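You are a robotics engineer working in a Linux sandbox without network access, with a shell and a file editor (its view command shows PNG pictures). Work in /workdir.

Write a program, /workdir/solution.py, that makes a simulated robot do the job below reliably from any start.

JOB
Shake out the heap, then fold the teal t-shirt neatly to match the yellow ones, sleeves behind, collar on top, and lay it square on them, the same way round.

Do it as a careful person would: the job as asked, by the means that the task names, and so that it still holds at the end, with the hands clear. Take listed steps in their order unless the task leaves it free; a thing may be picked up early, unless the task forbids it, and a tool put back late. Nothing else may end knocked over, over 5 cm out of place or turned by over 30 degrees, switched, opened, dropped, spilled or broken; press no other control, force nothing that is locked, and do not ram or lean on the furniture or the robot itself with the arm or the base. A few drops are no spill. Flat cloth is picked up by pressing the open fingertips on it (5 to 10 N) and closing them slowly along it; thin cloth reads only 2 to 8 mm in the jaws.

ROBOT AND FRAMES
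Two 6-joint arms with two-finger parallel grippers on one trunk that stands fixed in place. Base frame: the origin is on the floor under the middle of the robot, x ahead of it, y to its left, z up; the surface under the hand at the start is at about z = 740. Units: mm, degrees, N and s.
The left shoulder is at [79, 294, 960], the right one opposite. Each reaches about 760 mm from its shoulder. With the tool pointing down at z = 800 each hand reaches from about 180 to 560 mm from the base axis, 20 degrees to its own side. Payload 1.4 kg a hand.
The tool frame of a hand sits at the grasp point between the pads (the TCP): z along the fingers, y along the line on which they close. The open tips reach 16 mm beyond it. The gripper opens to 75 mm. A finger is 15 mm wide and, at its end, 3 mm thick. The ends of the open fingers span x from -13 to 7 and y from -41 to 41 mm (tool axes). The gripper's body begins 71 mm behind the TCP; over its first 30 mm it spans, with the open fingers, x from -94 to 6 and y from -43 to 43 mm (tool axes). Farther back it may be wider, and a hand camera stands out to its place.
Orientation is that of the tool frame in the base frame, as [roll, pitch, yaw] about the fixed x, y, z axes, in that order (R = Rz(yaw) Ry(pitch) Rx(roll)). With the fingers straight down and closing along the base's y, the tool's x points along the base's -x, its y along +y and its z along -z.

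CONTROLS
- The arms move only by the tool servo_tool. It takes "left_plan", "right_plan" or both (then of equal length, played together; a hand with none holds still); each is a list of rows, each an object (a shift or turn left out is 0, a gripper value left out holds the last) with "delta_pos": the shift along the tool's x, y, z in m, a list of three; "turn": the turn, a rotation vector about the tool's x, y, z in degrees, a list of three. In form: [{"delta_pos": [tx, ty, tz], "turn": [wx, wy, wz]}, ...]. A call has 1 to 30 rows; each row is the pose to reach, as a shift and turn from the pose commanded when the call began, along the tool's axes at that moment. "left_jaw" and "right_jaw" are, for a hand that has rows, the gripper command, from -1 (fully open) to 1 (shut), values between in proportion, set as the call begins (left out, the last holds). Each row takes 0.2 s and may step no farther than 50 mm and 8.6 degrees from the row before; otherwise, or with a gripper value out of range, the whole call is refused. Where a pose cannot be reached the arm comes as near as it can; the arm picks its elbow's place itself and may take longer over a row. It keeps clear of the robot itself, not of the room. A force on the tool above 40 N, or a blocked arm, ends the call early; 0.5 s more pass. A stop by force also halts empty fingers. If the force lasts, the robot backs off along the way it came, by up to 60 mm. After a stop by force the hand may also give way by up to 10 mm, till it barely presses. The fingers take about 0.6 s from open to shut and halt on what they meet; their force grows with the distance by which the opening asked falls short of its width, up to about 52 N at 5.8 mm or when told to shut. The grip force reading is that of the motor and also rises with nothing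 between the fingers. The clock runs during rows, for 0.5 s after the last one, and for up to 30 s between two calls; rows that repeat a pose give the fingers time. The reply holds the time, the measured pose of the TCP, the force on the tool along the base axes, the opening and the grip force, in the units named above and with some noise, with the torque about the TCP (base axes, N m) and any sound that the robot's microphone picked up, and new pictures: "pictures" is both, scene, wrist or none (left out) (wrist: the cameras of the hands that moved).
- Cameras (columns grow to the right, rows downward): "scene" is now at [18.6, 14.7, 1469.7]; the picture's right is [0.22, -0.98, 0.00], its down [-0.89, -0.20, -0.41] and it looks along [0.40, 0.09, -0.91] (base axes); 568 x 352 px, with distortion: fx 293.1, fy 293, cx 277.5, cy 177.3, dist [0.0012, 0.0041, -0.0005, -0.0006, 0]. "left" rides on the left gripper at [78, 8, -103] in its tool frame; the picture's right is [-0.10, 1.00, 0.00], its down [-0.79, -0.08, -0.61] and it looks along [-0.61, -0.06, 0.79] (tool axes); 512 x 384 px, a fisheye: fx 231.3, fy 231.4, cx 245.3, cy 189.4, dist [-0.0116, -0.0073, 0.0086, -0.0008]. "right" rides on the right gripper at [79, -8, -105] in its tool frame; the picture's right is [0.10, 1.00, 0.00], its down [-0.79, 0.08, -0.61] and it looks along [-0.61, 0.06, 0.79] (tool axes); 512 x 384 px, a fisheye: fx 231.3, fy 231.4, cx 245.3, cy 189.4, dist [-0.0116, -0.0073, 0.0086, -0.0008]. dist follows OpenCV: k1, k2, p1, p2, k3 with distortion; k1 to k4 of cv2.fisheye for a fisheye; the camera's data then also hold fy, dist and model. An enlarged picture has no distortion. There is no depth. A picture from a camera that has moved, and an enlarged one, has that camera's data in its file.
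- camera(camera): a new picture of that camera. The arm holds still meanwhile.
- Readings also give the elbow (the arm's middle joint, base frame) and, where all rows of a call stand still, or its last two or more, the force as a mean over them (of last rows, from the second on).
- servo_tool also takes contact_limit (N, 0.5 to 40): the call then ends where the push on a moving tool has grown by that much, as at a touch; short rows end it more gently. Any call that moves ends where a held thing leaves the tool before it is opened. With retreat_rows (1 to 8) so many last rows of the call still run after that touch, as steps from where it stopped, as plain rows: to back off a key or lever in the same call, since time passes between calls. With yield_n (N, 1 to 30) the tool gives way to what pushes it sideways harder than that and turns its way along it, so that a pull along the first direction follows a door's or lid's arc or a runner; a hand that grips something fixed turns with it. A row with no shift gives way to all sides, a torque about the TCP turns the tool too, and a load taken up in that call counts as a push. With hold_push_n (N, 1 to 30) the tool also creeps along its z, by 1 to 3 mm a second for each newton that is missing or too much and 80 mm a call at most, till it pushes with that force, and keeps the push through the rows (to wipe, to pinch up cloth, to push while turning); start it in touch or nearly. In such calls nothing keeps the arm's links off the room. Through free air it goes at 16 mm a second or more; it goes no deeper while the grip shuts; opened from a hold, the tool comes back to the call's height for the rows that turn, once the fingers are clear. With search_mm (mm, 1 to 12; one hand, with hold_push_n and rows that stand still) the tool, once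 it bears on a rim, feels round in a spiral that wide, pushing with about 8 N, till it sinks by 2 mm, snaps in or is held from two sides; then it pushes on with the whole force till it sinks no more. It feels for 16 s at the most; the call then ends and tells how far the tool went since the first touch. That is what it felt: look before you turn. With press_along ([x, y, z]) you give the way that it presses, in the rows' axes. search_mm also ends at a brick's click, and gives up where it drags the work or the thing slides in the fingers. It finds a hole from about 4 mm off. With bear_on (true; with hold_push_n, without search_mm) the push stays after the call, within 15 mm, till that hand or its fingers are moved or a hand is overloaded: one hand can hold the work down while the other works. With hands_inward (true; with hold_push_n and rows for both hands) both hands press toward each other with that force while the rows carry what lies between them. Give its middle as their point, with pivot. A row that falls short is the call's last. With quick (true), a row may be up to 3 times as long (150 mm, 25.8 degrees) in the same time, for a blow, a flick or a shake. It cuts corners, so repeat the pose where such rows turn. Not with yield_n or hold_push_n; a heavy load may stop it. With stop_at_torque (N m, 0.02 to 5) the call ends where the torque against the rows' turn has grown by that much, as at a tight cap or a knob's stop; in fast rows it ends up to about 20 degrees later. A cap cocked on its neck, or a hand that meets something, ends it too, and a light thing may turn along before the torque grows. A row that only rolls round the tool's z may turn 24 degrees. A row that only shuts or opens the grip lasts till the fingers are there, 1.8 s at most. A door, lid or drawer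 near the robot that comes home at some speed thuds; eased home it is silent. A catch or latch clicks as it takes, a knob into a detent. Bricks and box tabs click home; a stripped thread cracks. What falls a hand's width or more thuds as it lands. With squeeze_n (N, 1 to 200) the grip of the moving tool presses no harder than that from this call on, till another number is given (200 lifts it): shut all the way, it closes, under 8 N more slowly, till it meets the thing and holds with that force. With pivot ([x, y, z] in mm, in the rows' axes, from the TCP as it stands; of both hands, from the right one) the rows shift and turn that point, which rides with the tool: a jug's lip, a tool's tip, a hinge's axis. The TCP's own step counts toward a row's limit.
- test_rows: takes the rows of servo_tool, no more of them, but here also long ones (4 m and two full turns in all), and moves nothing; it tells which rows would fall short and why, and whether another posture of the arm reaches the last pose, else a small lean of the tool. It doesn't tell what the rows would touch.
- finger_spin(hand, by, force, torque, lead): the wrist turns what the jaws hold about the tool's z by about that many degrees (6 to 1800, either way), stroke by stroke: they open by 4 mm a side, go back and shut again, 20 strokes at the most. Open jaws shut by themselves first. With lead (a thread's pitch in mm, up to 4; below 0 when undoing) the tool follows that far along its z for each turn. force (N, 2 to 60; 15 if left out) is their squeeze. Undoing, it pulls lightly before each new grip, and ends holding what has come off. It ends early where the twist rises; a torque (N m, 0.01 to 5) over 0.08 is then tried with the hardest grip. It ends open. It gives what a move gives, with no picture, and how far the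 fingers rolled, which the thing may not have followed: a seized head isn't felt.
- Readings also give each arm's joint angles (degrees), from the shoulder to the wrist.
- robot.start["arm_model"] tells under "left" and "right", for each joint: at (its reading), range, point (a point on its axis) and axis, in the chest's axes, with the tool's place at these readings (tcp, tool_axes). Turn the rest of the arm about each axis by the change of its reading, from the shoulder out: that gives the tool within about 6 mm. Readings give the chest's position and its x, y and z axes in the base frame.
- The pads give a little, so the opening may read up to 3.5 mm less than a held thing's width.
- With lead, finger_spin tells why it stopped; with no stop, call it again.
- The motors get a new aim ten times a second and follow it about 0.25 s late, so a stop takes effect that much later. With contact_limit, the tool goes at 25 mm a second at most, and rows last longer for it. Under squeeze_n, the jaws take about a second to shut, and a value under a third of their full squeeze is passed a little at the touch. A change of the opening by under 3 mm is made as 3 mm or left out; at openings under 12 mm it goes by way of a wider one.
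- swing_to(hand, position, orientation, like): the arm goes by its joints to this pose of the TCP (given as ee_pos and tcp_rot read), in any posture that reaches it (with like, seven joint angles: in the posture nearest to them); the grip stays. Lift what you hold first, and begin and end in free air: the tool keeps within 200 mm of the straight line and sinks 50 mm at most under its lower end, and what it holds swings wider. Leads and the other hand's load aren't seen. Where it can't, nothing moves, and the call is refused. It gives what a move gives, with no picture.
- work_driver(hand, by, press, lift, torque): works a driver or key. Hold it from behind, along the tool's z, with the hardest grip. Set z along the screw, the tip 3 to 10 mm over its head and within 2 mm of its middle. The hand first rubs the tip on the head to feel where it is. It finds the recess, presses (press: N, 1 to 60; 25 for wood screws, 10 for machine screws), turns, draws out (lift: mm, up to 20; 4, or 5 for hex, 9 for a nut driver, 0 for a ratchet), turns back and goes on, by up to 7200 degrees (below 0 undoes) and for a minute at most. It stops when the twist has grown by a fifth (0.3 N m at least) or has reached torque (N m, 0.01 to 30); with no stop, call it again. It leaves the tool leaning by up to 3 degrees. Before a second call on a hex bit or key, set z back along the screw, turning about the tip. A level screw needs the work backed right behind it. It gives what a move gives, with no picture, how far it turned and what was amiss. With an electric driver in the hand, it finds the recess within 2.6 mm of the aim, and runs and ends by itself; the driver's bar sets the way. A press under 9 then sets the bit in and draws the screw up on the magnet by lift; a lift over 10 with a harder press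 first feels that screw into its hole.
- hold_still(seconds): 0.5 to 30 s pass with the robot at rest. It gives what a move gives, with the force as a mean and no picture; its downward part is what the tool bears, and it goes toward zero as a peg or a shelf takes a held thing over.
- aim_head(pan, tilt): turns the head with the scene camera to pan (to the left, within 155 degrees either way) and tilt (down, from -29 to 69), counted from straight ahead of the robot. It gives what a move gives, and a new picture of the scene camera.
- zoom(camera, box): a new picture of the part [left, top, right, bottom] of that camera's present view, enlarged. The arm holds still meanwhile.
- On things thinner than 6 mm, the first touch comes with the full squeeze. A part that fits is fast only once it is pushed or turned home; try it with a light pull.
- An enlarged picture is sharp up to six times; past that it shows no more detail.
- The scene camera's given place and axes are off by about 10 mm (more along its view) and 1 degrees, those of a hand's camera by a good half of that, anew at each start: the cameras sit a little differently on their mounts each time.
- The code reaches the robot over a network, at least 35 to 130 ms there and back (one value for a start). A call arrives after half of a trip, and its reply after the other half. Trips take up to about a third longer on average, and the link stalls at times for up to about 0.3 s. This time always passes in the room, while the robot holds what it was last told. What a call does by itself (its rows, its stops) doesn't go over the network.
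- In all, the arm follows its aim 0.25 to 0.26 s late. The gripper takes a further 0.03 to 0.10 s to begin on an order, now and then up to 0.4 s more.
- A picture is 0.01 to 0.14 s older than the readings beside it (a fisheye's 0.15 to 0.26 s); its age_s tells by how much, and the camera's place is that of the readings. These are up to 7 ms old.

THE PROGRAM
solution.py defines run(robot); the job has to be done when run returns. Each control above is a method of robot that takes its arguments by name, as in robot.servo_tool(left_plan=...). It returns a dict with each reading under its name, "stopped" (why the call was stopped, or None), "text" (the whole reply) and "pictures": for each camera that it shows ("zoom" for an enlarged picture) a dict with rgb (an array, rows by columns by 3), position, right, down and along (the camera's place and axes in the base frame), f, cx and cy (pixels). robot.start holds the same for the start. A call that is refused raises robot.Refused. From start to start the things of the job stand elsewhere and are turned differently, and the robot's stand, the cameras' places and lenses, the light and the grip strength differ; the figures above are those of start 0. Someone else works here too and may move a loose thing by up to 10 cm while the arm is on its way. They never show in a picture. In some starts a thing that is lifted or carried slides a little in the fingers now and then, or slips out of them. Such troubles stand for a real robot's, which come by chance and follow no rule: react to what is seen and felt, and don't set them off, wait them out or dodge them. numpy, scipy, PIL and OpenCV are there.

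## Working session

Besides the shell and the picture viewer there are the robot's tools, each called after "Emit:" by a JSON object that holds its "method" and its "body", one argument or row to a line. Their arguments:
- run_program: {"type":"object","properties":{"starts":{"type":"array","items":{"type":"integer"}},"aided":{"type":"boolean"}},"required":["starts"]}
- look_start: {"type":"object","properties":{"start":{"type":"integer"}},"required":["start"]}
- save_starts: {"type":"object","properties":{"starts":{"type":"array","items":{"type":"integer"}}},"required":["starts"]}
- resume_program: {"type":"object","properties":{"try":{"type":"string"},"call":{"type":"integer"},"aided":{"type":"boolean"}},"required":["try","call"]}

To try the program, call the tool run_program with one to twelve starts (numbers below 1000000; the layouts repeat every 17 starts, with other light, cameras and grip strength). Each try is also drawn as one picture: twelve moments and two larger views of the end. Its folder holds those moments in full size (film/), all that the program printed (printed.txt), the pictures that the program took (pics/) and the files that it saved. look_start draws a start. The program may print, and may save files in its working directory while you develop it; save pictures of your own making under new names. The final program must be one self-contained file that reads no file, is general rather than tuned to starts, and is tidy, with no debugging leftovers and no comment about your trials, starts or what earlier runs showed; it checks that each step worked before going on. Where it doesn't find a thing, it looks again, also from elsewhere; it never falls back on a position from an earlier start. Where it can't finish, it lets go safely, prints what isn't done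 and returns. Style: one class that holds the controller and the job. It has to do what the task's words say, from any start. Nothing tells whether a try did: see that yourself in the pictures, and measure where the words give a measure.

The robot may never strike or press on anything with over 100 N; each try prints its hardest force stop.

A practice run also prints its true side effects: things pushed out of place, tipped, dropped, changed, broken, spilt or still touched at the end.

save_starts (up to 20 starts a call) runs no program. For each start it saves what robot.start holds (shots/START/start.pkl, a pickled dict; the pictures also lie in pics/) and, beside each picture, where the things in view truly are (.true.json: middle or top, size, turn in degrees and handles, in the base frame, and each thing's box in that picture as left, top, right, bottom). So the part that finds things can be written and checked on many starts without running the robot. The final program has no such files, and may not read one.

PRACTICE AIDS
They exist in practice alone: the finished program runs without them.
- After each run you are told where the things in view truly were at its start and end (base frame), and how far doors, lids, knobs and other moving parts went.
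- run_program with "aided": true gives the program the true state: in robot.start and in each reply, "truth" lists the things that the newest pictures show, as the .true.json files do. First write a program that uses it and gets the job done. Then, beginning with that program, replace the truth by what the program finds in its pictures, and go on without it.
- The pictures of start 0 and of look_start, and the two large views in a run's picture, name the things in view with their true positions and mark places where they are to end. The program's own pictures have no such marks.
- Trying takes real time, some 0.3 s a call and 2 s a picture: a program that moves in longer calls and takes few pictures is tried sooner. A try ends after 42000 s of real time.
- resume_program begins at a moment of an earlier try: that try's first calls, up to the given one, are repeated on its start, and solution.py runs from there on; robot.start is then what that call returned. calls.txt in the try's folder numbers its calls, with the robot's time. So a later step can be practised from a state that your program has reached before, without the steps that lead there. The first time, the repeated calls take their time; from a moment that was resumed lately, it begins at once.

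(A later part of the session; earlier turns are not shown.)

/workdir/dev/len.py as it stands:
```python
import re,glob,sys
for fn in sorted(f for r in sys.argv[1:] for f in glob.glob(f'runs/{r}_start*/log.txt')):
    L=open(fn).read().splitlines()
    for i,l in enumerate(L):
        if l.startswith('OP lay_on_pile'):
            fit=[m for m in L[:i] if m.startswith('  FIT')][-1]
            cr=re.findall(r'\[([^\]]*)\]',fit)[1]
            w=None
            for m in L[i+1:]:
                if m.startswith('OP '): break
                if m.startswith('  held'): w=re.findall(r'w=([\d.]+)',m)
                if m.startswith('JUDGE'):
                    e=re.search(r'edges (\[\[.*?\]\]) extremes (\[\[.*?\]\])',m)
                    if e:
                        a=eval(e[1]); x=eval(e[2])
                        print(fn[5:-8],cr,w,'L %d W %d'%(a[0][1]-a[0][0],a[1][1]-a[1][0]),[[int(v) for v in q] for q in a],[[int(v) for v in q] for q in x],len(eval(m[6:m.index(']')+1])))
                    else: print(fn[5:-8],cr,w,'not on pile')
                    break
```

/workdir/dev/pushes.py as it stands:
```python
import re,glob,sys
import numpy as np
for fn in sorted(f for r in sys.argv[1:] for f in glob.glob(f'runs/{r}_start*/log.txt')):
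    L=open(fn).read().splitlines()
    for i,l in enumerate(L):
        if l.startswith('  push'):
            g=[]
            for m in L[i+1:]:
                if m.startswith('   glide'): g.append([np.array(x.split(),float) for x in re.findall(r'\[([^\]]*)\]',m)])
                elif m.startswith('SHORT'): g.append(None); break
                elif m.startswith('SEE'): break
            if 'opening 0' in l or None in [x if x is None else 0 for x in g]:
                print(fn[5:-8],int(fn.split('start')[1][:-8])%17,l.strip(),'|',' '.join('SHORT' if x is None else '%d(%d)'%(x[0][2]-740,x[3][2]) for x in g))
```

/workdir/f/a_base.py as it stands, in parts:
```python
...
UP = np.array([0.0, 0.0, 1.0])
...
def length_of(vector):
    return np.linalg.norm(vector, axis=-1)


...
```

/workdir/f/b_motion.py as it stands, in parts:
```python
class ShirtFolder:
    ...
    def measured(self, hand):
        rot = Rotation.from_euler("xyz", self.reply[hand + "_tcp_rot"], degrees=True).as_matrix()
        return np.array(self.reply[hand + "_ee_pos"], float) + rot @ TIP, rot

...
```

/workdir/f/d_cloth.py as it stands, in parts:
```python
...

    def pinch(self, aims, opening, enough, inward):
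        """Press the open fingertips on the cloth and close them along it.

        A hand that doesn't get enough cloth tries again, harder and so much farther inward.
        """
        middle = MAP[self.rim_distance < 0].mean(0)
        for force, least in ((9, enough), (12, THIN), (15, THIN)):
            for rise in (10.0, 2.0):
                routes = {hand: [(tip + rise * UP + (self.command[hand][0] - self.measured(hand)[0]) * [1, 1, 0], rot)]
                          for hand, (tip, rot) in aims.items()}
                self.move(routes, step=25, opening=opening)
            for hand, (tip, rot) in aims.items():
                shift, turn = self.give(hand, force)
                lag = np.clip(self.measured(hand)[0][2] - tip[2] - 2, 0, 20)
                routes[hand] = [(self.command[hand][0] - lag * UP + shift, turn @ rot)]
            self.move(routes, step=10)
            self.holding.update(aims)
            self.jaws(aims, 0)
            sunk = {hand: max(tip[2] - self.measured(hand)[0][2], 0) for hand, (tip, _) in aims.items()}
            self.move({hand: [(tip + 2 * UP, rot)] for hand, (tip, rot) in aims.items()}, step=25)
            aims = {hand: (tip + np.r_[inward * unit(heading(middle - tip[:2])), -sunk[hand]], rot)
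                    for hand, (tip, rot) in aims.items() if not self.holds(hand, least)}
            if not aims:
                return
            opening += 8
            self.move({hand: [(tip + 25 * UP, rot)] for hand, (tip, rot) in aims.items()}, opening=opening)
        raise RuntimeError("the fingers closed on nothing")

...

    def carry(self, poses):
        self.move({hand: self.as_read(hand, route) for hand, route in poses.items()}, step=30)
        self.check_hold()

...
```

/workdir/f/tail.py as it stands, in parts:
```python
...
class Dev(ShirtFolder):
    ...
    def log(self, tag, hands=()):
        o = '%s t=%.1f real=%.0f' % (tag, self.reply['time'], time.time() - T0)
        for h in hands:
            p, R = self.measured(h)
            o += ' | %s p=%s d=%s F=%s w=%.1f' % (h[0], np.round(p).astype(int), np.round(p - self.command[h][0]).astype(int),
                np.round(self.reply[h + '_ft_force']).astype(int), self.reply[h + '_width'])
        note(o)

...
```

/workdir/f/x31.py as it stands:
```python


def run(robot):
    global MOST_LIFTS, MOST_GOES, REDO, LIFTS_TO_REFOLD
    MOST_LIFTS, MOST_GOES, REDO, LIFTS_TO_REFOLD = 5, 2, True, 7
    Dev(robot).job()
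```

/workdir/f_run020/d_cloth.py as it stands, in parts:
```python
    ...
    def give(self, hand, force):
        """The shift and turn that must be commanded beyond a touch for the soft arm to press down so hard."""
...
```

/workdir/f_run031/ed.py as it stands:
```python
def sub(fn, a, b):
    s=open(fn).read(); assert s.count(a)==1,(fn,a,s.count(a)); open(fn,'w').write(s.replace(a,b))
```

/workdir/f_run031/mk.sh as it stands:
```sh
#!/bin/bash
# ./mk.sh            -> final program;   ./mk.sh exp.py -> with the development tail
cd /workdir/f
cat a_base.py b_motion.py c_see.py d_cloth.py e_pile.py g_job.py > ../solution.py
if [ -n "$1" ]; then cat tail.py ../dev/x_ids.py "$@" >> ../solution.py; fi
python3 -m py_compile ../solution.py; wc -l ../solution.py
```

```bash
cd /workdir; python3 dev/len.py 031; python3 dev/pushes.py 031; grep -h "NOT HELD" runs/031_start*/log.txt; for s in 2221 2223; do grep -B6 -A3 SHORT runs/031_start$s/log.txt | cut -c1-230; done; cat dev/laid.py; python3 dev/laid.py 031
```

```text
031_start2210 214.4 213.8 ['4.3', '6.1'] L 211 W 193 [[-104, 107], [-96, 97]] [[-105, 117], [-99, 100]] 0
031_start2211 210.8 213.6 ['6.5', '5.3'] L 218 W 193 [[-109, 109], [-94, 99]] [[-123, 121], [-95, 102]] 0
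031_start2213 223.7 217.1 ['4.9', '6.3'] L 209 W 198 [[-101, 108], [-106, 92]] [[-108, 117], [-107, 93]] 0
031_start2215 219.7 217.2 ['4.5', '5.3'] L 223 W 192 [[-111, 112], [-93, 99]] [[-125, 129], [-96, 102]] 0
031_start2217 199.1 213.3 ['4.6', '5.9'] L 215 W 193 [[-107, 108], [-91, 102]] [[-112, 119], [-93, 103]] 0
031_start2219 206.9 210.  ['4.3', '6.2'] L 222 W 204 [[-112, 110], [-110, 94]] [[-114, 119], [-111, 97]] 0
031_start2220 216.8 216.6 ['6.3', '6.0'] L 217 W 198 [[-112, 105], [-98, 100]] [[-115, 115], [-100, 102]] 0
031_start2221 219.7 211.9 None not on pile
031_start2221 219.1 211.8 ['5.2', '6.3'] L 215 W 201 [[-106, 109], [-100, 101]] [[-109, 117], [-102, 105]] 0
031_start2222 207.9 210.5 ['4.1', '5.2'] L 223 W 192 [[-115, 108], [-103, 89]] [[-118, 116], [-105, 93]] 0
031_start2223 217.4 212.1 None not on pile
031_start2223 214.5 212.3 None not on pile
031_start2224 213.7 212.9 ['6.2', '6.0'] L 221 W 192 [[-115, 106], [-96, 96]] [[-117, 115], [-100, 99]] 0
031_start2225 233.6 224.4 ['5.0', '5.6'] L 217 W 200 [[-106, 111], [-95, 105]] [[-112, 119], [-97, 106]] 0
031_start2213 3 push [  0.   0.  80. -13.] cost 64 opening 0 -88/-5/40 | 11(4) 12(5) 8(5) 16(-6) 17(6) 24(-6)
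031_start2219 9 push [ 0.  0. 50. -6.] cost 66 opening 0 -80/-5/40 | 12(4) 9(4) 12(5) 14(5) 28(-6)
031_start2220 10 push [ 0.  0. 35. -6.] cost 62 opening 0 -83/-5/40 | 10(4) 9(4) 8(4) 7(-6) 25(-5)
031_start2225 15 push [  0.   0.  65. -11.] cost 62 opening 0 -79/0/40 | 9(5) 15(2) 10(5) 13(5) 27(-6)
  NOT HELD left 0.0 1.85
  NOT HELD left 0.0 1.85
  NOT HELD right 0.0 1.85
  aim r [-1.5 -5.6  0.5 -1.   0.9 -0.1] q [-0.3 -0.1 -0.1  1.1  0.7 -0.2] shift [-1.5 -5.6  0.5]
  NOT HELD left 0.0 1.85
  NOT HELD right 0.0 1.85
  held t=47.4 real=766 | l p=[401 148 746] d=[6 0 1] F=[ 3 -3  0] w=3.6 | r p=[ 427 -108  743] d=[8 6 2] F=[5 2 0] w=3.1
  carried t=50.3 real=828 | l p=[ 400  151 1014] d=[  5 -12 -10] F=[ 1  0 -3] w=3.4 | r p=[ 424 -122 1016] d=[ 3  8 -5] F=[ 1  0 -2] w=2.9
  carried t=58.5 real=1021 | l p=[265 -51 755] d=[11 -5  5] F=[-3  8  1] w=3.4 | r p=[ 506 -197  753] d=[-1 11  6] F=[-10  -1   2] w=2.9
SHORT None ["left hand out of reach, approached as far as the arm can: row 1 (row 1: the arm can't take that pose from this posture; short by 0.0 mm and 3.0 degrees)"]
   at t=60.0 real=1060 | l p=[267 -52 755] d=[13 -6  6] F=[ 1 -2  0] w=35.5 | r p=[ 506 -202  753] d=[-1  6  6] F=[-8  0  0] w=34.9
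SEE 3 share 0.51 t=66 real=1100 [(0.53, 770.0, [[364, 117], [617, -64], [576, -167], [289, 60]])]
  FIT [ 378.6 -138.9   53.4   -0.6   -0.3] print gaps 6.8 19.0 [219.7 211.9] [0, 35, 19, 29, 7, 8]
--
SEE 4 share 0.51 t=104 real=1191 [(0.53, 770.0, [[364, 117], [617, -64], [576, -167], [289, 60]])]
  FIT [ 378.7 -139.    53.5   -0.6   -0.3] print gaps 6.8 18.0 [219.7 211.9] [0, 35, 19, 29, 6, 8]
  plan 79 r 53/35/0 53/30/0 53/30/10 53/30/20 42/30/30 31/35/50 10/40/60 10/35/50 20/30/40 20/30/30 19/30/30 15/30/30 10/30/30 8/30/30 6/35/30 16/40/30 16/30/20 16/25/10 | l 53/-10/0 53/-5/0 53/-5/-10 53/-5/-20 52/0/-30 41/5/-40 4
OP lay_on_pile {'right': array([311.8, -68.6, 734. ]), 'left': array([408.8,  62.4, 741. ])} {'right': '53/35/0', 'left': '53/-10/0'}
  aim r None q [-0.3 -0.1 -0.1  1.1  0.7 -0.2] shift [ 0.2 -5.2 -3.3]
  aim l None q [ 0.7  0.7 -0.3  1.6 -0.1 -0.9] shift [-3.4  7.  -3. ]
SHORT stopped in row 5 (right hand): the force on the tool passed its limit at 44 N (the readings are from after the stop); the commanded pose is now the measured one []
   at t=115.7 real=1279 | r p=[311 -64 750] d=[0 0 0] F=[-2 -2  7] w=59.8 | l p=[409  56 747] d=[0 0 0] F=[0 1 2] w=59.8
LETGO
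SEE 5 share 0.44 t=124 real=1369 [(0.53, 769.0, [[367, 117], [614, -55], [578, -163], [289, 60]])]
SEE 4 share 0.49 t=80 real=810 [(0.53, 768.0, [[337, 121], [613, -56], [595, -141], [320, 76]])]
  FIT [ 382.4 -127.6   55.6   -2.2    0.3] print gaps 4.7 5.0 [217.4 212.1] [0, 35, 17, 27, 2, 2]
  plan 94 r 56/35/0 56/30/0 56/30/10 56/30/20 45/30/30 34/35/50 13/40/60 13/35/50 23/30/40 23/30/30 21/30/30 17/30/30 13/30/30 10/30/30 9/35/30 9/40/30 9/30/20 9/25/10 | l 56/-10/0 56/-5/0 56/-5/-10 56/-5/-20 55/0/-30 44/5/-40 43/
OP lay_on_pile {'right': array([312.4, -59.4, 734. ]), 'left': array([403.2,  73. , 741. ])} {'right': '56/35/0', 'left': '56/-10/0'}
  aim r None q [-0.7  0.3 -0.1  1.9  1.2  0.2] shift [ -0.4 -11.4  -9.1]
  aim l None q [-0.  -0.1  0.  -0.   0.3 -0.3] shift [-0.1 -0.9  0.7]
SHORT stopped in row 5 (right hand): the force on the tool passed its limit at 42 N (the readings are from after the stop); the commanded pose is now the measured one []
   at t=91.1 real=907 | r p=[312 -47 755] d=[0 0 0] F=[-3 -2  7] w=59.8 | l p=[405  71 745] d=[0 0 0] F=[1 0 3] w=59.9
LETGO
SEE 5 share 0.42 t=104 real=1106 [(0.51, 768.0, [[343, 122], [611, -45], [596, -140], [323, 77]])]
--
SEE 7 share 0.48 t=111 real=1123 [(0.51, 768.0, [[343, 122], [611, -45], [596, -140], [323, 77]])]
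  FIT [ 383.2 -120.7   56.5   -3.6   -1.6] print gaps 5.3 4.0 [214.5 212.3] [0, 35, 19, 26, 2, 3]
  plan 72 r 56/35/0 56/30/0 56/30/10 56/30/20 45/30/30 34/35/50 13/40/60 13/35/50 23/30/40 23/30/30 21/30/30 17/30/30 13/30/30 10/30/30 9/35/30 9/40/30 9/30/20 9/25/10 | l 56/-10/0 56/-5/0 56/-5/-10 56/-5/-20 55/0/-30 44/5/-40 43/
OP lay_on_pile {'right': array([313.6, -54.6, 734. ]), 'left': array([401.1,  77.5, 741. ])} {'right': '56/35/0', 'left': '56/-10/0'}
  aim r None q [-0.7  0.3 -0.1  1.9  1.2  0.2] shift [ -0.7 -11.2  -9. ]
  aim l None q [-0.  -0.1  0.  -0.   0.3 -0.3] shift [-0.1 -0.9  0.7]
SHORT stopped in row 5 (right hand): the force on the tool passed its limit at 41 N (the readings are from after the stop); the commanded pose is now the measured one []
   at t=121.5 real=1202 | r p=[314 -48 754] d=[0 0 0] F=[-2 -2  8] w=60.1 | l p=[400  76 745] d=[0 0 0] F=[1 0 2] w=60.1
LETGO
SEE 8 share 0.42 t=134 real=1411 [(0.52, 768.0, [[347, 122], [608, -35], [598, -136], [324, 78]])]
import glob,cv2,numpy as np,sys
ims=[]
for d in sorted(glob.glob('runs/%s_start*'%sys.argv[1])):
    for f in sorted(glob.glob(d+'/*laid*')):
        im=cv2.imread(f); im=cv2.resize(im,(270,297)); cv2.putText(im,d[5:]+f[len(d)+4:len(d)+6],(4,14),0,0.5,(255,255,255),1); ims.append(im)
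while len(ims)%6: ims.append(ims[0]*0)
cv2.imwrite('m1.png',np.vstack([np.hstack(ims[i:i+6]) for i in range(0,len(ims),6)]))
```

View /workdir/m1.png

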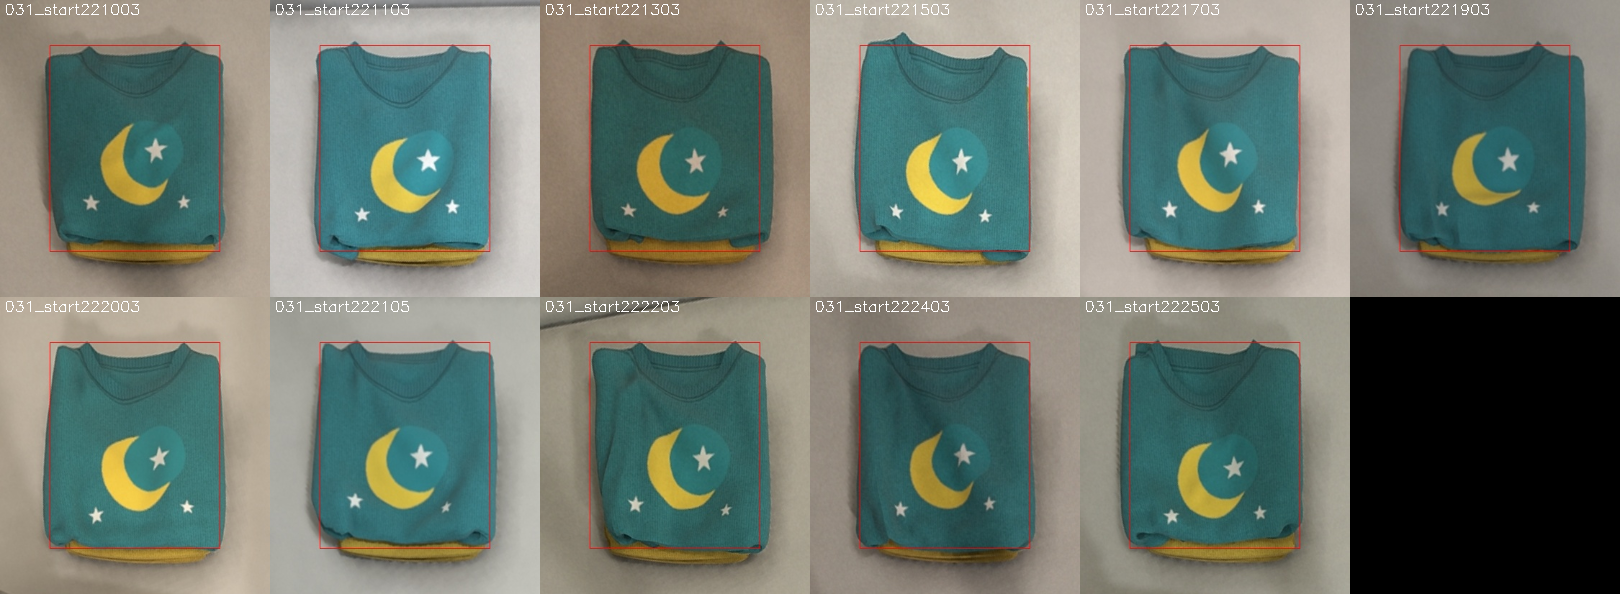

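```bash
cd /workdir/f; cat > p17.py <<'EOF'
from ed import sub
sub('d_cloth.py','''    def pinch(self, aims, opening, enough, inward):''','''    def press(self, depths, force):
        """Lower the hands by these depths and bear down, in stages; a hand that meets firm resistance goes no farther."""
        starts = dict(self.command)
        for share in (0.5, 0.75, 1):
            routes = {}
            for hand, depth in depths.items():
                if length_of(self.reply[hand + "_ft_force"]) < force + 13:
                    (tip, rot), (shift, turn) = starts[hand], self.give(hand, share * force)
                    routes[hand] = [(tip - share * depth * UP + shift, turn @ rot)]
            if routes:
                self.move(routes, step=10)

    def pinch(self, aims, opening, enough, inward):''')
sub('d_cloth.py','''            for hand, (tip, rot) in aims.items():
                shift, turn = self.give(hand, force)
                lag = np.clip(self.measured(hand)[0][2] - tip[2] - 2, 0, 20)
                routes[hand] = [(self.command[hand][0] - lag * UP + shift, turn @ rot)]
            self.move(routes, step=10)
''','''            self.press({hand: np.clip(self.measured(hand)[0][2] - self.command[hand][0][2], 0, 20) for hand in aims}, force)
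''')
sub('tail.py','''    def carry(self, poses):''','''    pressing = None

    def press(self, depths, force):
        self.pressing = list(depths)
        self.log('    press %d' % force, depths)
        try:
            super().press(depths, force)
        finally:
            self.pressing = None

    def move(self, routes, *a, **k):
        super().move(routes, *a, **k)
        if self.pressing:
            self.log('    stage', self.pressing)

    def carry(self, poses):''')
EOF
python3 p17.py; ./mk.sh x31.py; python3 -c "print([2227+i for i in (0,2,3,4,6,8,9,12,14,15)], 2227%17)"
```

```text
1679 ../solution.py
[2227, 2229, 2230, 2231, 2233, 2235, 2236, 2239, 2241, 2242] 0
```

Emit:
{"method": "run_program", "body": {
  "starts": [2221,2223,2227,2229,2230,2231,2233,2235,2236,2239,2240,2242],
  "aided": true
}}

```text
start 2221: the program ran to its end; ended at 248 s after 142 calls; force stops 1, the hardest at 41 N; side effects: none; picture: runs/032_start2221/film.png
truly, at the start (base frame, mm): teal t-shirt middle [415.0, 19.0, 742.0], its own corners (two of the hem, then the upper outer ends) [[170.0, 164.0, 742.0], [199.0, -168.0, 742.0], [552.0, -223.0, 743.0], [507.0, 280.0, 743.0]], the middle of its top edge [617.0, 36.0, 742.0], 100% lying open; folded yellow t-shirt middle [408.0, 464.0, 771.0], turned -105.0 degrees; folded yellow t-shirt middle [417.0, 466.0, 750.0], turned -108.0 degrees
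truly, at the end (base frame, mm): teal t-shirt middle [417.0, 441.0, 795.0], its own corners (two of the hem, then the upper outer ends) [[522.0, 430.0, 783.0], [493.0, 401.0, 783.0], [442.0, 477.0, 787.0], [415.0, 405.0, 796.0]], the middle of its top edge [523.0, 418.0, 790.0], 27% lying open; folded yellow t-shirt middle [421.0, 445.0, 771.0], turned -103.0 degrees; folded yellow t-shirt middle [430.0, 441.0, 750.0], turned -103.0 degrees; tea towel middle [-47.0, 623.0, 913.0], its own corners [[124.0, 515.0, 911.0], [122.0, 520.0, 913.0], [115.0, 518.0, 914.0], [111.0, 518.0, 916.0]], 27% lying open; washing basket middle [417.0, 823.0, 782.0], turned -88.0 degrees
truly, parts that move: blender speed dial turns from 0 (shut) to 120 (open) degrees: 0 at the start, 0 to 0 on the way, 0 at the end
Trouble: stopped in row 1 (right hand): the force on the tool passed its limit at 41 N (the readings are from after the stop); the commanded pose is now the measured one
Not yet right: the t-shirt does not lie folded on the pile
The t-shirt lies folded on the pile.

start 2223: the program ran to its end; ended at 197 s after 105 calls; force stops 0; side effects: none; picture: runs/032_start2223/film.png
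truly, at the start (base frame, mm): teal t-shirt middle [432.0, 109.0, 742.0], its own corners (two of the hem, then the upper outer ends) [[181.0, 243.0, 742.0], [224.0, -87.0, 742.0], [579.0, -127.0, 743.0], [513.0, 374.0, 743.0]], the middle of its top edge [633.0, 135.0, 742.0], 100% lying open; folded yellow t-shirt middle [245.0, 500.0, 771.0], turned -70.0 degrees; folded yellow t-shirt middle [253.0, 514.0, 750.0], turned -73.0 degrees
truly, at the end (base frame, mm): teal t-shirt middle [262.0, 492.0, 792.0], its own corners (two of the hem, then the upper outer ends) [[339.0, 558.0, 783.0], [325.0, 506.0, 783.0], [260.0, 528.0, 783.0], [295.0, 472.0, 791.0]], the middle of its top edge [368.0, 545.0, 783.0], 30% lying open; folded yellow t-shirt middle [282.0, 503.0, 771.0], turned -61.0 degrees; folded yellow t-shirt middle [293.0, 506.0, 750.0], turned -63.0 degrees; washing basket middle [299.0, 889.0, 782.0], turned -80.0 degrees
The t-shirt lies folded on the pile.

start 2227: the program ran to its end; ended at 187 s after 103 calls; force stops 0; side effects: none; picture: runs/032_start2227/film.png
truly, at the start (base frame, mm): teal t-shirt middle [461.0, 77.0, 742.0], its own corners (two of the hem, then the upper outer ends) [[220.0, 230.0, 742.0], [239.0, -102.0, 742.0], [589.0, -169.0, 743.0], [561.0, 335.0, 743.0]], the middle of its top edge [663.0, 88.0, 742.0], 100% lying open; folded yellow t-shirt middle [441.0, 492.0, 771.0], turned -57.0 degrees; folded yellow t-shirt middle [448.0, 497.0, 750.0], turned -60.0 degrees
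truly, at the end (base frame, mm): teal t-shirt middle [423.0, 480.0, 793.0], its own corners (two of the hem, then the upper outer ends) [[496.0, 546.0, 783.0], [493.0, 498.0, 785.0], [410.0, 527.0, 783.0], [465.0, 455.0, 791.0]], the middle of its top edge [526.0, 541.0, 783.0], 29% lying open; folded yellow t-shirt middle [434.0, 483.0, 771.0], turned -57.0 degrees; folded yellow t-shirt middle [442.0, 483.0, 750.0], turned -58.0 degrees; tea towel middle [-61.0, 650.0, 913.0], its own corners [[116.0, 552.0, 911.0], [113.0, 556.0, 913.0], [107.0, 555.0, 914.0], [102.0, 554.0, 916.0]], 27% lying open
truly, parts that move: blender speed dial turns from 0 (shut) to 120 (open) degrees: 0 at the start, 0 to 0 on the way, 0 at the end
The t-shirt lies folded on the pile.

start 2229: the program ran to its end; ended at 170 s after 95 calls; force stops 0; side effects: none; picture: runs/032_start2229/film.png
truly, at the start (base frame, mm): teal t-shirt middle [449.0, -44.0, 742.0], its own corners (two of the hem, then the upper outer ends) [[263.0, 172.0, 742.0], [184.0, -151.0, 742.0], [500.0, -317.0, 743.0], [620.0, 173.0, 743.0]], the middle of its top edge [646.0, -93.0, 742.0], 100% lying open
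truly, at the end (base frame, mm): teal t-shirt middle [449.0, 424.0, 793.0], its own corners (two of the hem, then the upper outer ends) [[566.0, 421.0, 783.0], [515.0, 391.0, 783.0], [455.0, 464.0, 783.0], [458.0, 378.0, 791.0]], the middle of its top edge [561.0, 392.0, 792.0], 29% lying open; tea towel middle [154.0, 703.0, 913.0], its own corners [[286.0, 550.0, 911.0], [286.0, 555.0, 913.0], [279.0, 555.0, 914.0], [274.0, 557.0, 916.0]], 27% lying open; folded yellow t-shirt middle [456.0, 423.0, 771.0], turned -106.0 degrees; folded yellow t-shirt middle [465.0, 421.0, 750.0], turned -105.0 degrees; blender speed dial middle [268.0, 899.0, 995.0], turned to 0.0 degrees (shut 0.0, open 120.0)
truly, parts that move: blender speed dial turns from 0 (shut) to 120 (open) degrees: 0 at the start, 0 to 0 on the way, 0 at the end
The t-shirt lies folded on the pile.

start 2230: the program ran to its end; ended at 178 s after 98 calls; force stops 0; side effects: none; picture: runs/032_start2230/film.png
truly, at the start (base frame, mm): teal t-shirt middle [427.0, 3.0, 742.0], its own corners (two of the hem, then the upper outer ends) [[237.0, 215.0, 742.0], [165.0, -110.0, 742.0], [485.0, -268.0, 743.0], [594.0, 224.0, 743.0]], the middle of its top edge [625.0, -41.0, 742.0], 100% lying open; folded yellow t-shirt middle [530.0, 452.0, 771.0], turned -88.0 degrees; folded yellow t-shirt middle [542.0, 461.0, 750.0], turned -91.0 degrees
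truly, at the end (base frame, mm): teal t-shirt middle [504.0, 429.0, 792.0], its own corners (two of the hem, then the upper outer ends) [[597.0, 452.0, 783.0], [591.0, 387.0, 783.0], [532.0, 465.0, 783.0], [526.0, 390.0, 797.0]], the middle of its top edge [620.0, 433.0, 783.0], 29% lying open; tea towel middle [122.0, 718.0, 913.0], its own corners [[258.0, 568.0, 911.0], [257.0, 573.0, 913.0], [251.0, 574.0, 914.0], [246.0, 575.0, 916.0]], 27% lying open; folded yellow t-shirt middle [525.0, 436.0, 771.0], turned -87.0 degrees; folded yellow t-shirt middle [533.0, 439.0, 750.0], turned -88.0 degrees; blender speed dial middle [232.0, 917.0, 995.0], turned to 0.0 degrees (shut 0.0, open 120.0)
truly, parts that move: blender speed dial turns from 0 (shut) to 120 (open) degrees: 0 at the start, 0 to 0 on the way, 0 at the end
The t-shirt lies folded on the pile.

start 2231: the program ran to its end; ended at 210 s after 118 calls; force stops 1, the hardest at 60 N; side effects: none; picture: runs/032_start2231/film.png
truly, at the start (base frame, mm): teal t-shirt middle [468.0, 53.0, 742.0], its own corners (two of the hem, then the upper outer ends) [[232.0, 213.0, 742.0], [241.0, -119.0, 742.0], [590.0, -196.0, 743.0], [576.0, 308.0, 743.0]], the middle of its top edge [671.0, 59.0, 742.0], 100% lying open; folded yellow t-shirt middle [389.0, 464.0, 771.0], turned -82.0 degrees; folded yellow t-shirt middle [400.0, 473.0, 750.0], turned -85.0 degrees
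truly, at the end (base frame, mm): teal t-shirt middle [407.0, 466.0, 793.0], its own corners (two of the hem, then the upper outer ends) [[484.0, 506.0, 783.0], [504.0, 450.0, 783.0], [433.0, 519.0, 783.0], [419.0, 444.0, 787.0]], the middle of its top edge [523.0, 487.0, 783.0], 30% lying open; folded yellow t-shirt middle [416.0, 461.0, 771.0], turned -79.0 degrees; folded yellow t-shirt middle [427.0, 471.0, 750.0], turned -79.0 degrees; tea towel middle [-16.0, 658.0, 913.0], its own corners [[156.0, 553.0, 911.0], [154.0, 557.0, 913.0], [147.0, 556.0, 914.0], [143.0, 556.0, 916.0]], 27% lying open; washing basket middle [444.0, 865.0, 782.0], turned -87.0 degrees
truly, parts that move: blender speed dial turns from 0 (shut) to 120 (open) degrees: 0 at the start, 0 to 0 on the way, 0 at the end
Trouble: stopped in row 2 (right hand): the force on the tool passed its limit at 60 N (the readings are from after the stop) (hand on the robot's body); the commanded pose is now the measured one
Not yet right: the t-shirt does not lie folded on the pile
The t-shirt lies folded on the pile.

start 2233: the program ran to its end; ended at 157 s after 86 calls; force stops 0; side effects: none; picture: runs/032_start2233/film.png
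truly, at the start (base frame, mm): teal t-shirt middle [467.0, -36.0, 742.0], its own corners (two of the hem, then the upper outer ends) [[263.0, 163.0, 742.0], [213.0, -166.0, 742.0], [542.0, -303.0, 743.0], [618.0, 196.0, 743.0]], the middle of its top edge [667.0, -67.0, 742.0], 100% lying open; folded yellow t-shirt middle [439.0, 417.0, 771.0], turned -98.0 degrees; folded yellow t-shirt middle [451.0, 420.0, 750.0], turned -101.0 degrees
truly, at the end (base frame, mm): teal t-shirt middle [428.0, 400.0, 794.0], its own corners (two of the hem, then the upper outer ends) [[535.0, 418.0, 783.0], [493.0, 376.0, 783.0], [429.0, 439.0, 782.0], [466.0, 362.0, 795.0]], the middle of its top edge [544.0, 372.0, 783.0], 29% lying open; tea towel middle [123.0, 665.0, 913.0], its own corners [[264.0, 520.0, 911.0], [263.0, 525.0, 913.0], [256.0, 526.0, 914.0], [252.0, 527.0, 916.0]], 27% lying open; folded yellow t-shirt middle [441.0, 405.0, 771.0], turned -99.0 degrees; folded yellow t-shirt middle [453.0, 407.0, 750.0], turned -99.0 degrees; blender speed dial middle [225.0, 868.0, 995.0], turned to 0.0 degrees (shut 0.0, open 120.0)
truly, parts that move: blender speed dial turns from 0 (shut) to 120 (open) degrees: 0 at the start, 0 to 0 on the way, 0 at the end
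The t-shirt lies folded on the pile.

start 2235: the program ran to its end; ended at 182 s after 104 calls; force stops 0; side effects: none; picture: runs/032_start2235/film.png
truly, at the start (base frame, mm): teal t-shirt middle [469.0, 25.0, 742.0], its own corners (two of the hem, then the upper outer ends) [[226.0, 174.0, 742.0], [250.0, -158.0, 742.0], [601.0, -218.0, 742.0], [565.0, 285.0, 743.0]], the middle of its top edge [671.0, 40.0, 742.0], 100% lying open; folded yellow t-shirt middle [420.0, 485.0, 771.0], turned -75.0 degrees; folded yellow t-shirt middle [430.0, 497.0, 750.0], turned -78.0 degrees
truly, at the end (base frame, mm): teal t-shirt middle [408.0, 474.0, 795.0], its own corners (two of the hem, then the upper outer ends) [[500.0, 542.0, 783.0], [449.0, 495.0, 783.0], [376.0, 501.0, 782.0], [442.0, 458.0, 790.0]], the middle of its top edge [522.0, 503.0, 783.0], 27% lying open; folded yellow t-shirt middle [418.0, 477.0, 771.0], turned -75.0 degrees; folded yellow t-shirt middle [427.0, 486.0, 750.0], turned -75.0 degrees; tea towel middle [-36.0, 629.0, 913.0], its own corners [[137.0, 526.0, 911.0], [135.0, 530.0, 913.0], [129.0, 529.0, 914.0], [124.0, 529.0, 916.0]], 27% lying open; washing basket middle [421.0, 842.0, 782.0], turned -86.0 degrees
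truly, parts that move: blender speed dial turns from 0 (shut) to 120 (open) degrees: 0 at the start, 0 to 0 on the way, 0 at the end
Not done: the t-shirt is not the pile's size; the t-shirt's chest is not smooth

start 2236: the program ran to its end; ended at 167 s after 95 calls; force stops 0; side effects: none; picture: runs/032_start2236/film.png
truly, at the start (base frame, mm): teal t-shirt middle [451.0, -39.0, 742.0], its own corners (two of the hem, then the upper outer ends) [[243.0, 156.0, 742.0], [200.0, -174.0, 742.0], [532.0, -304.0, 743.0], [598.0, 196.0, 743.0]], the middle of its top edge [652.0, -65.0, 742.0], 100% lying open; folded yellow t-shirt middle [499.0, 355.0, 771.0], turned -112.0 degrees; folded yellow t-shirt middle [508.0, 354.0, 750.0], turned -115.0 degrees
truly, at the end (base frame, mm): teal t-shirt middle [485.0, 337.0, 793.0], its own corners (two of the hem, then the upper outer ends) [[592.0, 332.0, 783.0], [551.0, 295.0, 790.0], [520.0, 374.0, 783.0], [498.0, 296.0, 793.0]], the middle of its top edge [588.0, 290.0, 783.0], 29% lying open; tea towel middle [89.0, 612.0, 913.0], its own corners [[242.0, 480.0, 911.0], [240.0, 485.0, 913.0], [234.0, 484.0, 914.0], [229.0, 485.0, 916.0]], 27% lying open; folded yellow t-shirt middle [500.0, 339.0, 771.0], turned -110.0 degrees; folded yellow t-shirt middle [507.0, 333.0, 750.0], turned -110.0 degrees; blender speed dial middle [173.0, 823.0, 995.0], turned to 0.0 degrees (shut 0.0, open 120.0); washing basket middle [576.0, 742.0, 782.0], turned -96.0 degrees; blender middle [183.0, 915.0, 985.0], turned -6.0 degrees
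truly, parts that move: blender speed dial turns from 0 (shut) to 120 (open) degrees: 0 at the start, 0 to 0 on the way, 0 at the end; top kitchen unit drawer slides from 0 (shut) to 475 (open) mm: 0 at the start, 0 to 0 on the way, 0 at the end
The t-shirt lies folded on the pile.

start 2239: the program ran to its end; ended at 191 s after 107 calls; force stops 0; side effects: none; picture: runs/032_start2239/film.png
truly, at the start (base frame, mm): teal t-shirt middle [465.0, 142.0, 742.0], its own corners (two of the hem, then the upper outer ends) [[199.0, 245.0, 742.0], [282.0, -77.0, 742.0], [639.0, -74.0, 743.0], [513.0, 414.0, 743.0]], the middle of its top edge [661.0, 192.0, 742.0], 100% lying open; folded yellow t-shirt middle [307.0, 538.0, 771.0], turned -44.0 degrees; folded yellow t-shirt middle [311.0, 545.0, 750.0], turned -47.0 degrees
truly, at the end (base frame, mm): teal t-shirt middle [304.0, 480.0, 794.0], its own corners (two of the hem, then the upper outer ends) [[286.0, 386.0, 783.0], [266.0, 481.0, 787.0], [265.0, 531.0, 783.0], [359.0, 501.0, 789.0]], the middle of its top edge [395.0, 599.0, 783.0], 31% lying open; folded yellow t-shirt middle [317.0, 529.0, 771.0], turned -40.0 degrees; folded yellow t-shirt middle [322.0, 533.0, 750.0], turned -41.0 degrees
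Not done: the t-shirt is off the pile's edges; a part of the t-shirt sticks out; the t-shirt's chest is not smooth

start 2240: the program ran to its end; ended at 210 s after 117 calls; force stops 0; side effects: none; picture: runs/032_start2240/film.png
truly, at the start (base frame, mm): teal t-shirt middle [432.0, 109.0, 742.0], its own corners (two of the hem, then the upper outer ends) [[181.0, 243.0, 742.0], [224.0, -87.0, 742.0], [579.0, -127.0, 743.0], [513.0, 374.0, 743.0]], the middle of its top edge [633.0, 135.0, 742.0], 100% lying open; folded yellow t-shirt middle [245.0, 500.0, 771.0], turned -70.0 degrees; folded yellow t-shirt middle [253.0, 514.0, 750.0], turned -73.0 degrees
truly, at the end (base frame, mm): teal t-shirt middle [261.0, 500.0, 792.0], its own corners (two of the hem, then the upper outer ends) [[342.0, 561.0, 783.0], [353.0, 506.0, 783.0], [256.0, 536.0, 783.0], [291.0, 475.0, 790.0]], the middle of its top edge [367.0, 545.0, 785.0], 30% lying open; folded yellow t-shirt middle [267.0, 501.0, 771.0], turned -68.0 degrees; folded yellow t-shirt middle [277.0, 507.0, 750.0], turned -70.0 degrees
The t-shirt lies folded on the pile.

start 2242: the program ran to its end; ended at 178 s after 97 calls; force stops 0; side effects: none; picture: runs/032_start2242/film.png
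truly, at the start (base frame, mm): teal t-shirt middle [464.0, 23.0, 742.0], its own corners (two of the hem, then the upper outer ends) [[255.0, 218.0, 742.0], [213.0, -113.0, 742.0], [546.0, -242.0, 743.0], [609.0, 259.0, 743.0]], the middle of its top edge [665.0, -3.0, 742.0], 100% lying open; folded yellow t-shirt middle [525.0, 418.0, 771.0], turned -89.0 degrees; folded yellow t-shirt middle [537.0, 426.0, 750.0], turned -91.0 degrees
truly, at the end (base frame, mm): teal t-shirt middle [511.0, 406.0, 792.0], its own corners (two of the hem, then the upper outer ends) [[597.0, 413.0, 783.0], [611.0, 355.0, 783.0], [536.0, 441.0, 783.0], [521.0, 365.0, 789.0]], the middle of its top edge [627.0, 412.0, 786.0], 30% lying open; folded yellow t-shirt middle [521.0, 403.0, 771.0], turned -89.0 degrees; tea towel middle [63.0, 673.0, 913.0], its own corners [[219.0, 546.0, 911.0], [218.0, 551.0, 913.0], [211.0, 550.0, 914.0], [206.0, 551.0, 916.0]], 27% lying open; folded yellow t-shirt middle [532.0, 411.0, 750.0], turned -89.0 degrees; blender speed dial middle [141.0, 887.0, 995.0], turned to 0.0 degrees (shut 0.0, open 120.0)
truly, parts that move: blender speed dial turns from 0 (shut) to 120 (open) degrees: 0 at the start, 0 to 0 on the way, 0 at the end
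The t-shirt lies folded on the pile.
```

```bash
cd /workdir; python3 dev/len.py 032; grep "NOT HELD" runs/032_start*/log.txt; for s in 2221 2231; do grep -B7 -A3 "SHORT stopped" runs/032_start$s/log.txt | cut -c1-230; done; cat > dev/press.py <<'EOF'
import re,glob,sys
import numpy as np
for want in ('halve','lay_on_pile'):
  for fn in sorted(f for r in sys.argv[1:] for f in glob.glob(f'runs/{r}_start*/log.txt')):
    L=open(fn).read().splitlines()
    for i,l in enumerate(L):
        if l.startswith('OP '+want):
            o={'l':[],'r':[]}
            for m in L[i+1:]:
                if m.startswith('    press') or m.startswith('    stage') or m.startswith('  held'):
                    for h,p,d,F,w in re.findall(r'\| (\w) p=\[(.*?)\] d=\[(.*?)\] F=\[(.*?)\] w=([\d.]+)',m):
                        p,d,F=(np.array(x.split(),float) for x in (p,d,F))
                        o[h].append('w'+w if 'held' in m else '%d+%d:%d/%d'%(p[2]-740,d[2],F[2],np.linalg.norm(F)))
                if m.startswith('  held') or m.startswith('LETGO'): break
            print(want[:3],fn[14:-8],*(['L']+o['l'] if want=='halve' else ['L']+o['l'][-2:]),' R',*o['r'])
EOF
python3 dev/press.py 032; python3 dev/laid.py 032
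```

```text
032_start2221 229.2 219.1 None not on pile
032_start2221 227.3 223.9 ['4.0', '5.0'] L 212 W 190 [[-103, 109], [-100, 90]] [[-108, 124], [-101, 92]] 0
032_start2223 207.  212.4 ['5.0', '5.0'] L 222 W 199 [[-126, 96], [-101, 98]] [[-137, 107], [-106, 103]] 0
032_start2227 213.2 215.5 ['6.3', '5.9'] L 215 W 188 [[-108, 107], [-90, 98]] [[-111, 115], [-95, 102]] 0
032_start2229 223.8 219.9 ['4.3', '5.9'] L 218 W 194 [[-103, 115], [-98, 96]] [[-119, 130], [-103, 98]] 0
032_start2230 223.  215.7 ['6.5', '6.0'] L 214 W 199 [[-120, 94], [-106, 93]] [[-124, 105], [-111, 96]] 0
032_start2231 218.9 207.8 None not on pile
032_start2231 219.3 207.6 ['3.4', '6.0'] L 222 W 194 [[-109, 113], [-94, 100]] [[-115, 123], [-96, 104]] 0
032_start2233 213.3 208.9 ['4.8', '6.1'] L 223 W 193 [[-115, 108], [-104, 89]] [[-129, 116], [-106, 91]] 0
032_start2235 217.2 211.9 ['4.5', '6.3'] L 202 W 188 [[-94, 108], [-94, 94]] [[-104, 111], [-105, 100]] 2
032_start2236 213.9 220.1 ['4.9', '5.2'] L 212 W 195 [[-115, 97], [-104, 91]] [[-122, 107], [-107, 94]] 0
032_start2239 217.  214.9 ['5.3', '3.7'] L 238 W 190 [[-134, 104], [-110, 80]] [[-157, 115], [-123, 82]] 3
032_start2240 220.5 215.8 ['6.8', '7.0'] L 214 W 200 [[-103, 111], [-100, 100]] [[-107, 118], [-103, 102]] 0
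032_start2242 220.2 205.9 ['5.3', '6.2'] L 219 W 198 [[-115, 104], [-97, 101]] [[-119, 113], [-99, 104]] 0
runs/032_start2221/log.txt:  NOT HELD right 0.8 1.85
runs/032_start2221/log.txt:  NOT HELD right 2.7 3.0
runs/032_start2229/log.txt:  NOT HELD left 0.0 1.85
    press 9 t=109.7 real=1100 | r p=[325 -51 751] d=[ 6  4 12] F=[-4 -4  9] w=59.6 | l p=[417  60 749] d=[-6  0  2] F=[-8  3  2] w=60.1
    stage t=110.9 real=1144 | r p=[334 -41 750] d=[25 23 29] F=[-4 -4 15] w=59.6 | l p=[418  60 746] d=[ 1 -5 13] F=[-6  2  4] w=60.1
    stage t=111.9 real=1179 | r p=[338 -35 750] d=[34 33 39] F=[-4 -4 17] w=59.6 | l p=[418  60 746] d=[ 5 -8 19] F=[-8  3  6] w=59.8
    stage t=113.0 real=1214 | r p=[342 -30 750] d=[44 44 49] F=[-4 -5 19] w=59.6 | l p=[418  60 745] d=[  8 -10  24] F=[-5  2  8] w=60.1
  NOT HELD right 2.7 3.0
    press 12 t=122.7 real=1608 | r p=[319 -57 750] d=[ 0  5 11] F=[-5  0 13] w=68.2
    stage t=123.9 real=1660 | r p=[318 -58 748] d=[12 17 29] F=[-10  -5  31] w=67.8
SHORT stopped in row 1 (right hand): the force on the tool passed its limit at 41 N (the readings are from after the stop); the commanded pose is now the measured one []
   at t=124.9 real=1706 | r p=[325 -60 750] d=[0 0 0] F=[-1 -2  1] w=20.4
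LETGO
SEE 5 share 0.43 t=133 real=1813 [(0.52, 767.0, [[382, 142], [576, -55], [575, -135], [285, 94]])]
PILE [445.2 256.4  10.6] [([447.0, 257.0], 11.0), ([458.0, 268.0], 8.0)]
SEE 4 share 0.51 t=80 real=736 [(0.54, 765.0, [[338, 121], [605, -73], [577, -148], [287, 63]])]
  FIT [ 375.4 -133.1   52.1   -1.4   -0.4] print gaps 5.8 8.0 [218.9 207.8] [0, 35, 16, 28, 4, 5]
  plan 73 r 52/35/0 52/30/0 52/30/10 52/30/20 44/30/30 26/30/40 18/35/60 18/30/50 28/30/40 28/30/30 26/30/30 22/30/30 18/30/30 15/30/30 14/30/30 14/35/30 14/30/20 14/25/10 | l 52/-10/0 52/-5/0 52/-5/-10 52/0/-20 44/5/-30 36/10/-40
OP lay_on_pile {'right': array([307.8, -64.4, 734. ]), 'left': array([404.6,  59.9, 741. ])} {'right': '52/35/0', 'left': '52/-10/0'}
  aim r None q [ 0.8 -0.4  0.2 -1.6  2.  -0.6] shift [6.2 3.1 6.1]
  aim l None q [ 0.5 -0.1  0.2 -0.7  1.3 -3.2] shift [ 3.7 -2.8  1.3]
SHORT stopped in row 2 (right hand): the force on the tool passed its limit at 60 N (the readings are from after the stop) (hand on the robot's body); the commanded pose is now the measured one []
   at t=88.6 real=757 | r p=[294 -74 751] d=[0 0 0] F=[ 2 -2 -8] w=59.8 | l p=[405  59 779] d=[0 0 0] F=[-2  2 -2] w=59.8
LETGO
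SEE 5 share 0.44 t=96 real=778 [(0.54, 765.0, [[338, 121], [605, -73], [577, -148], [287, 63]])]
hal 2221 L 14+7:3/3 5+12:5/5 5+17:7/7 4+22:11/11 w2.3  R 9+8:2/2 2+15:7/7 2+22:9/9 1+28:13/13 7+5:3/7 2+18:8/10 2+26:11/11 1+34:16/17 w4.0
hal 2223 L 10+8:3/3 1+11:6/6 0+16:11/11 0+22:12/12 w2.7  R 16+10:2/3 5+18:6/7 4+27:8/8 3+36:12/13 w4.5
hal 2227 L 14+10:3/3 2+14:6/6 2+20:8/8 1+26:12/12 w4.0  R 17+11:2/2 5+19:6/6 4+28:9/9 3+37:12/12 w3.0
hal 2229 L 10+6:1/11 2+14:4/5 2+22:7/7 2+29:9/11 6+3:0/4 3+20:6/6 2+28:7/7 2+38:12/12 w2.9  R 7+5:2/2 3+12:6/6 2+17:10/10 2+22:12/12 w4.1
hal 2230 L 14+11:2/2 2+16:7/8 2+24:10/10 1+31:12/12 w3.1  R 8+3:3/4 5+10:6/6 4+15:8/8 3+20:10/10 w4.1
hal 2231 L 13+10:3/3 2+15:7/7 2+23:9/10 2+30:13/13 w3.1  R 7+6:2/8 1+17:5/8 0+24:9/11 0+32:11/13 w4.2
hal 2233 L 17+13:3/3 2+19:6/7 1+28:9/9 0+37:12/12 w2.7  R 13+7:3/3 5+14:7/7 5+20:9/9 4+27:12/12 w2.7
hal 2235 L 6+5:1/8 2+14:6/9 1+20:6/10 1+26:12/13 w3.0  R 16+9:2/3 7+18:6/6 5+25:9/10 5+34:11/11 w3.3
hal 2236 L 17+13:2/2 2+17:7/7 0+25:9/9 -1+34:12/12 w2.9  R 10+7:2/2 1+12:5/5 1+17:8/8 0+24:11/11 w2.5
hal 2239 L 8+6:2/2 3+12:5/5 2+16:8/8 2+22:12/12 w2.8  R 15+8:2/2 8+23:4/6 7+34:8/11 6+44:12/16 w3.3
hal 2240 L 11+7:3/3 2+10:4/4 1+15:7/7 0+20:12/12 w2.7  R 13+9:1/5 5+20:7/9 4+28:7/7 3+37:12/13 w3.8
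hal 2242 L 13+11:2/2 2+18:6/6 2+25:8/8 1+33:14/15 w4.0  R 6+3:2/8 1+11:5/7 1+17:7/9 0+23:9/10 w2.2
lay 2221 L 6+19:6/10 5+24:8/9  R 11+12:9/10 10+29:15/16 10+39:17/17 10+49:19/20 10+11:13/13 8+29:31/32
lay 2221 L 4+29:11/13 w5.0  R 12+13:7/7 11+31:14/14 11+41:16/16 10+51:19/19 w4.0
lay 2223 L 3+32:12/12 w5.0  R 16+11:8/9 16+28:14/14 16+38:18/18 16+48:20/20 w5.0
lay 2227 L 5+27:10/12 w5.9  R 17+12:9/10 17+30:14/15 17+40:17/17 16+50:21/21 w6.3
lay 2229 L 4+31:12/12 w5.9  R 14+13:9/10 13+29:15/16 13+39:17/17 12+48:20/21 w4.3
lay 2230 L 4+33:13/13 w6.0  R 14+13:7/7 13+30:14/14 13+40:16/16 12+50:19/19 w6.5
lay 2231 L  R
lay 2231 L 2+30:12/13 w6.0  R -1+10:6/6 -3+24:11/11 -3+32:14/14 -5+39:16/16 w3.4
lay 2233 L 5+32:12/14 w6.1  R 13+15:8/8 12+33:16/16 12+44:19/19 11+54:21/22 w4.8
lay 2235 L 2+26:12/12 w6.3  R 20+8:6/7 19+23:14/14 19+31:18/19 19+39:21/22 w4.5
lay 2236 L 10+29:10/10 w5.2  R 8+13:7/7 6+29:13/13 6+39:16/16 5+48:19/19 w4.9
lay 2239 L 3+29:10/10 w3.7  R 19+12:9/10 19+30:15/16 18+40:18/19 18+51:22/22 w5.3
lay 2240 L 3+30:11/12 w7.0  R 16+12:8/9 16+30:14/15 16+40:18/19 16+50:21/21 w6.8
lay 2242 L 4+28:8/8 w6.2  R 5+13:6/6 4+30:12/12 3+39:16/16 2+47:17/17 w5.3
```

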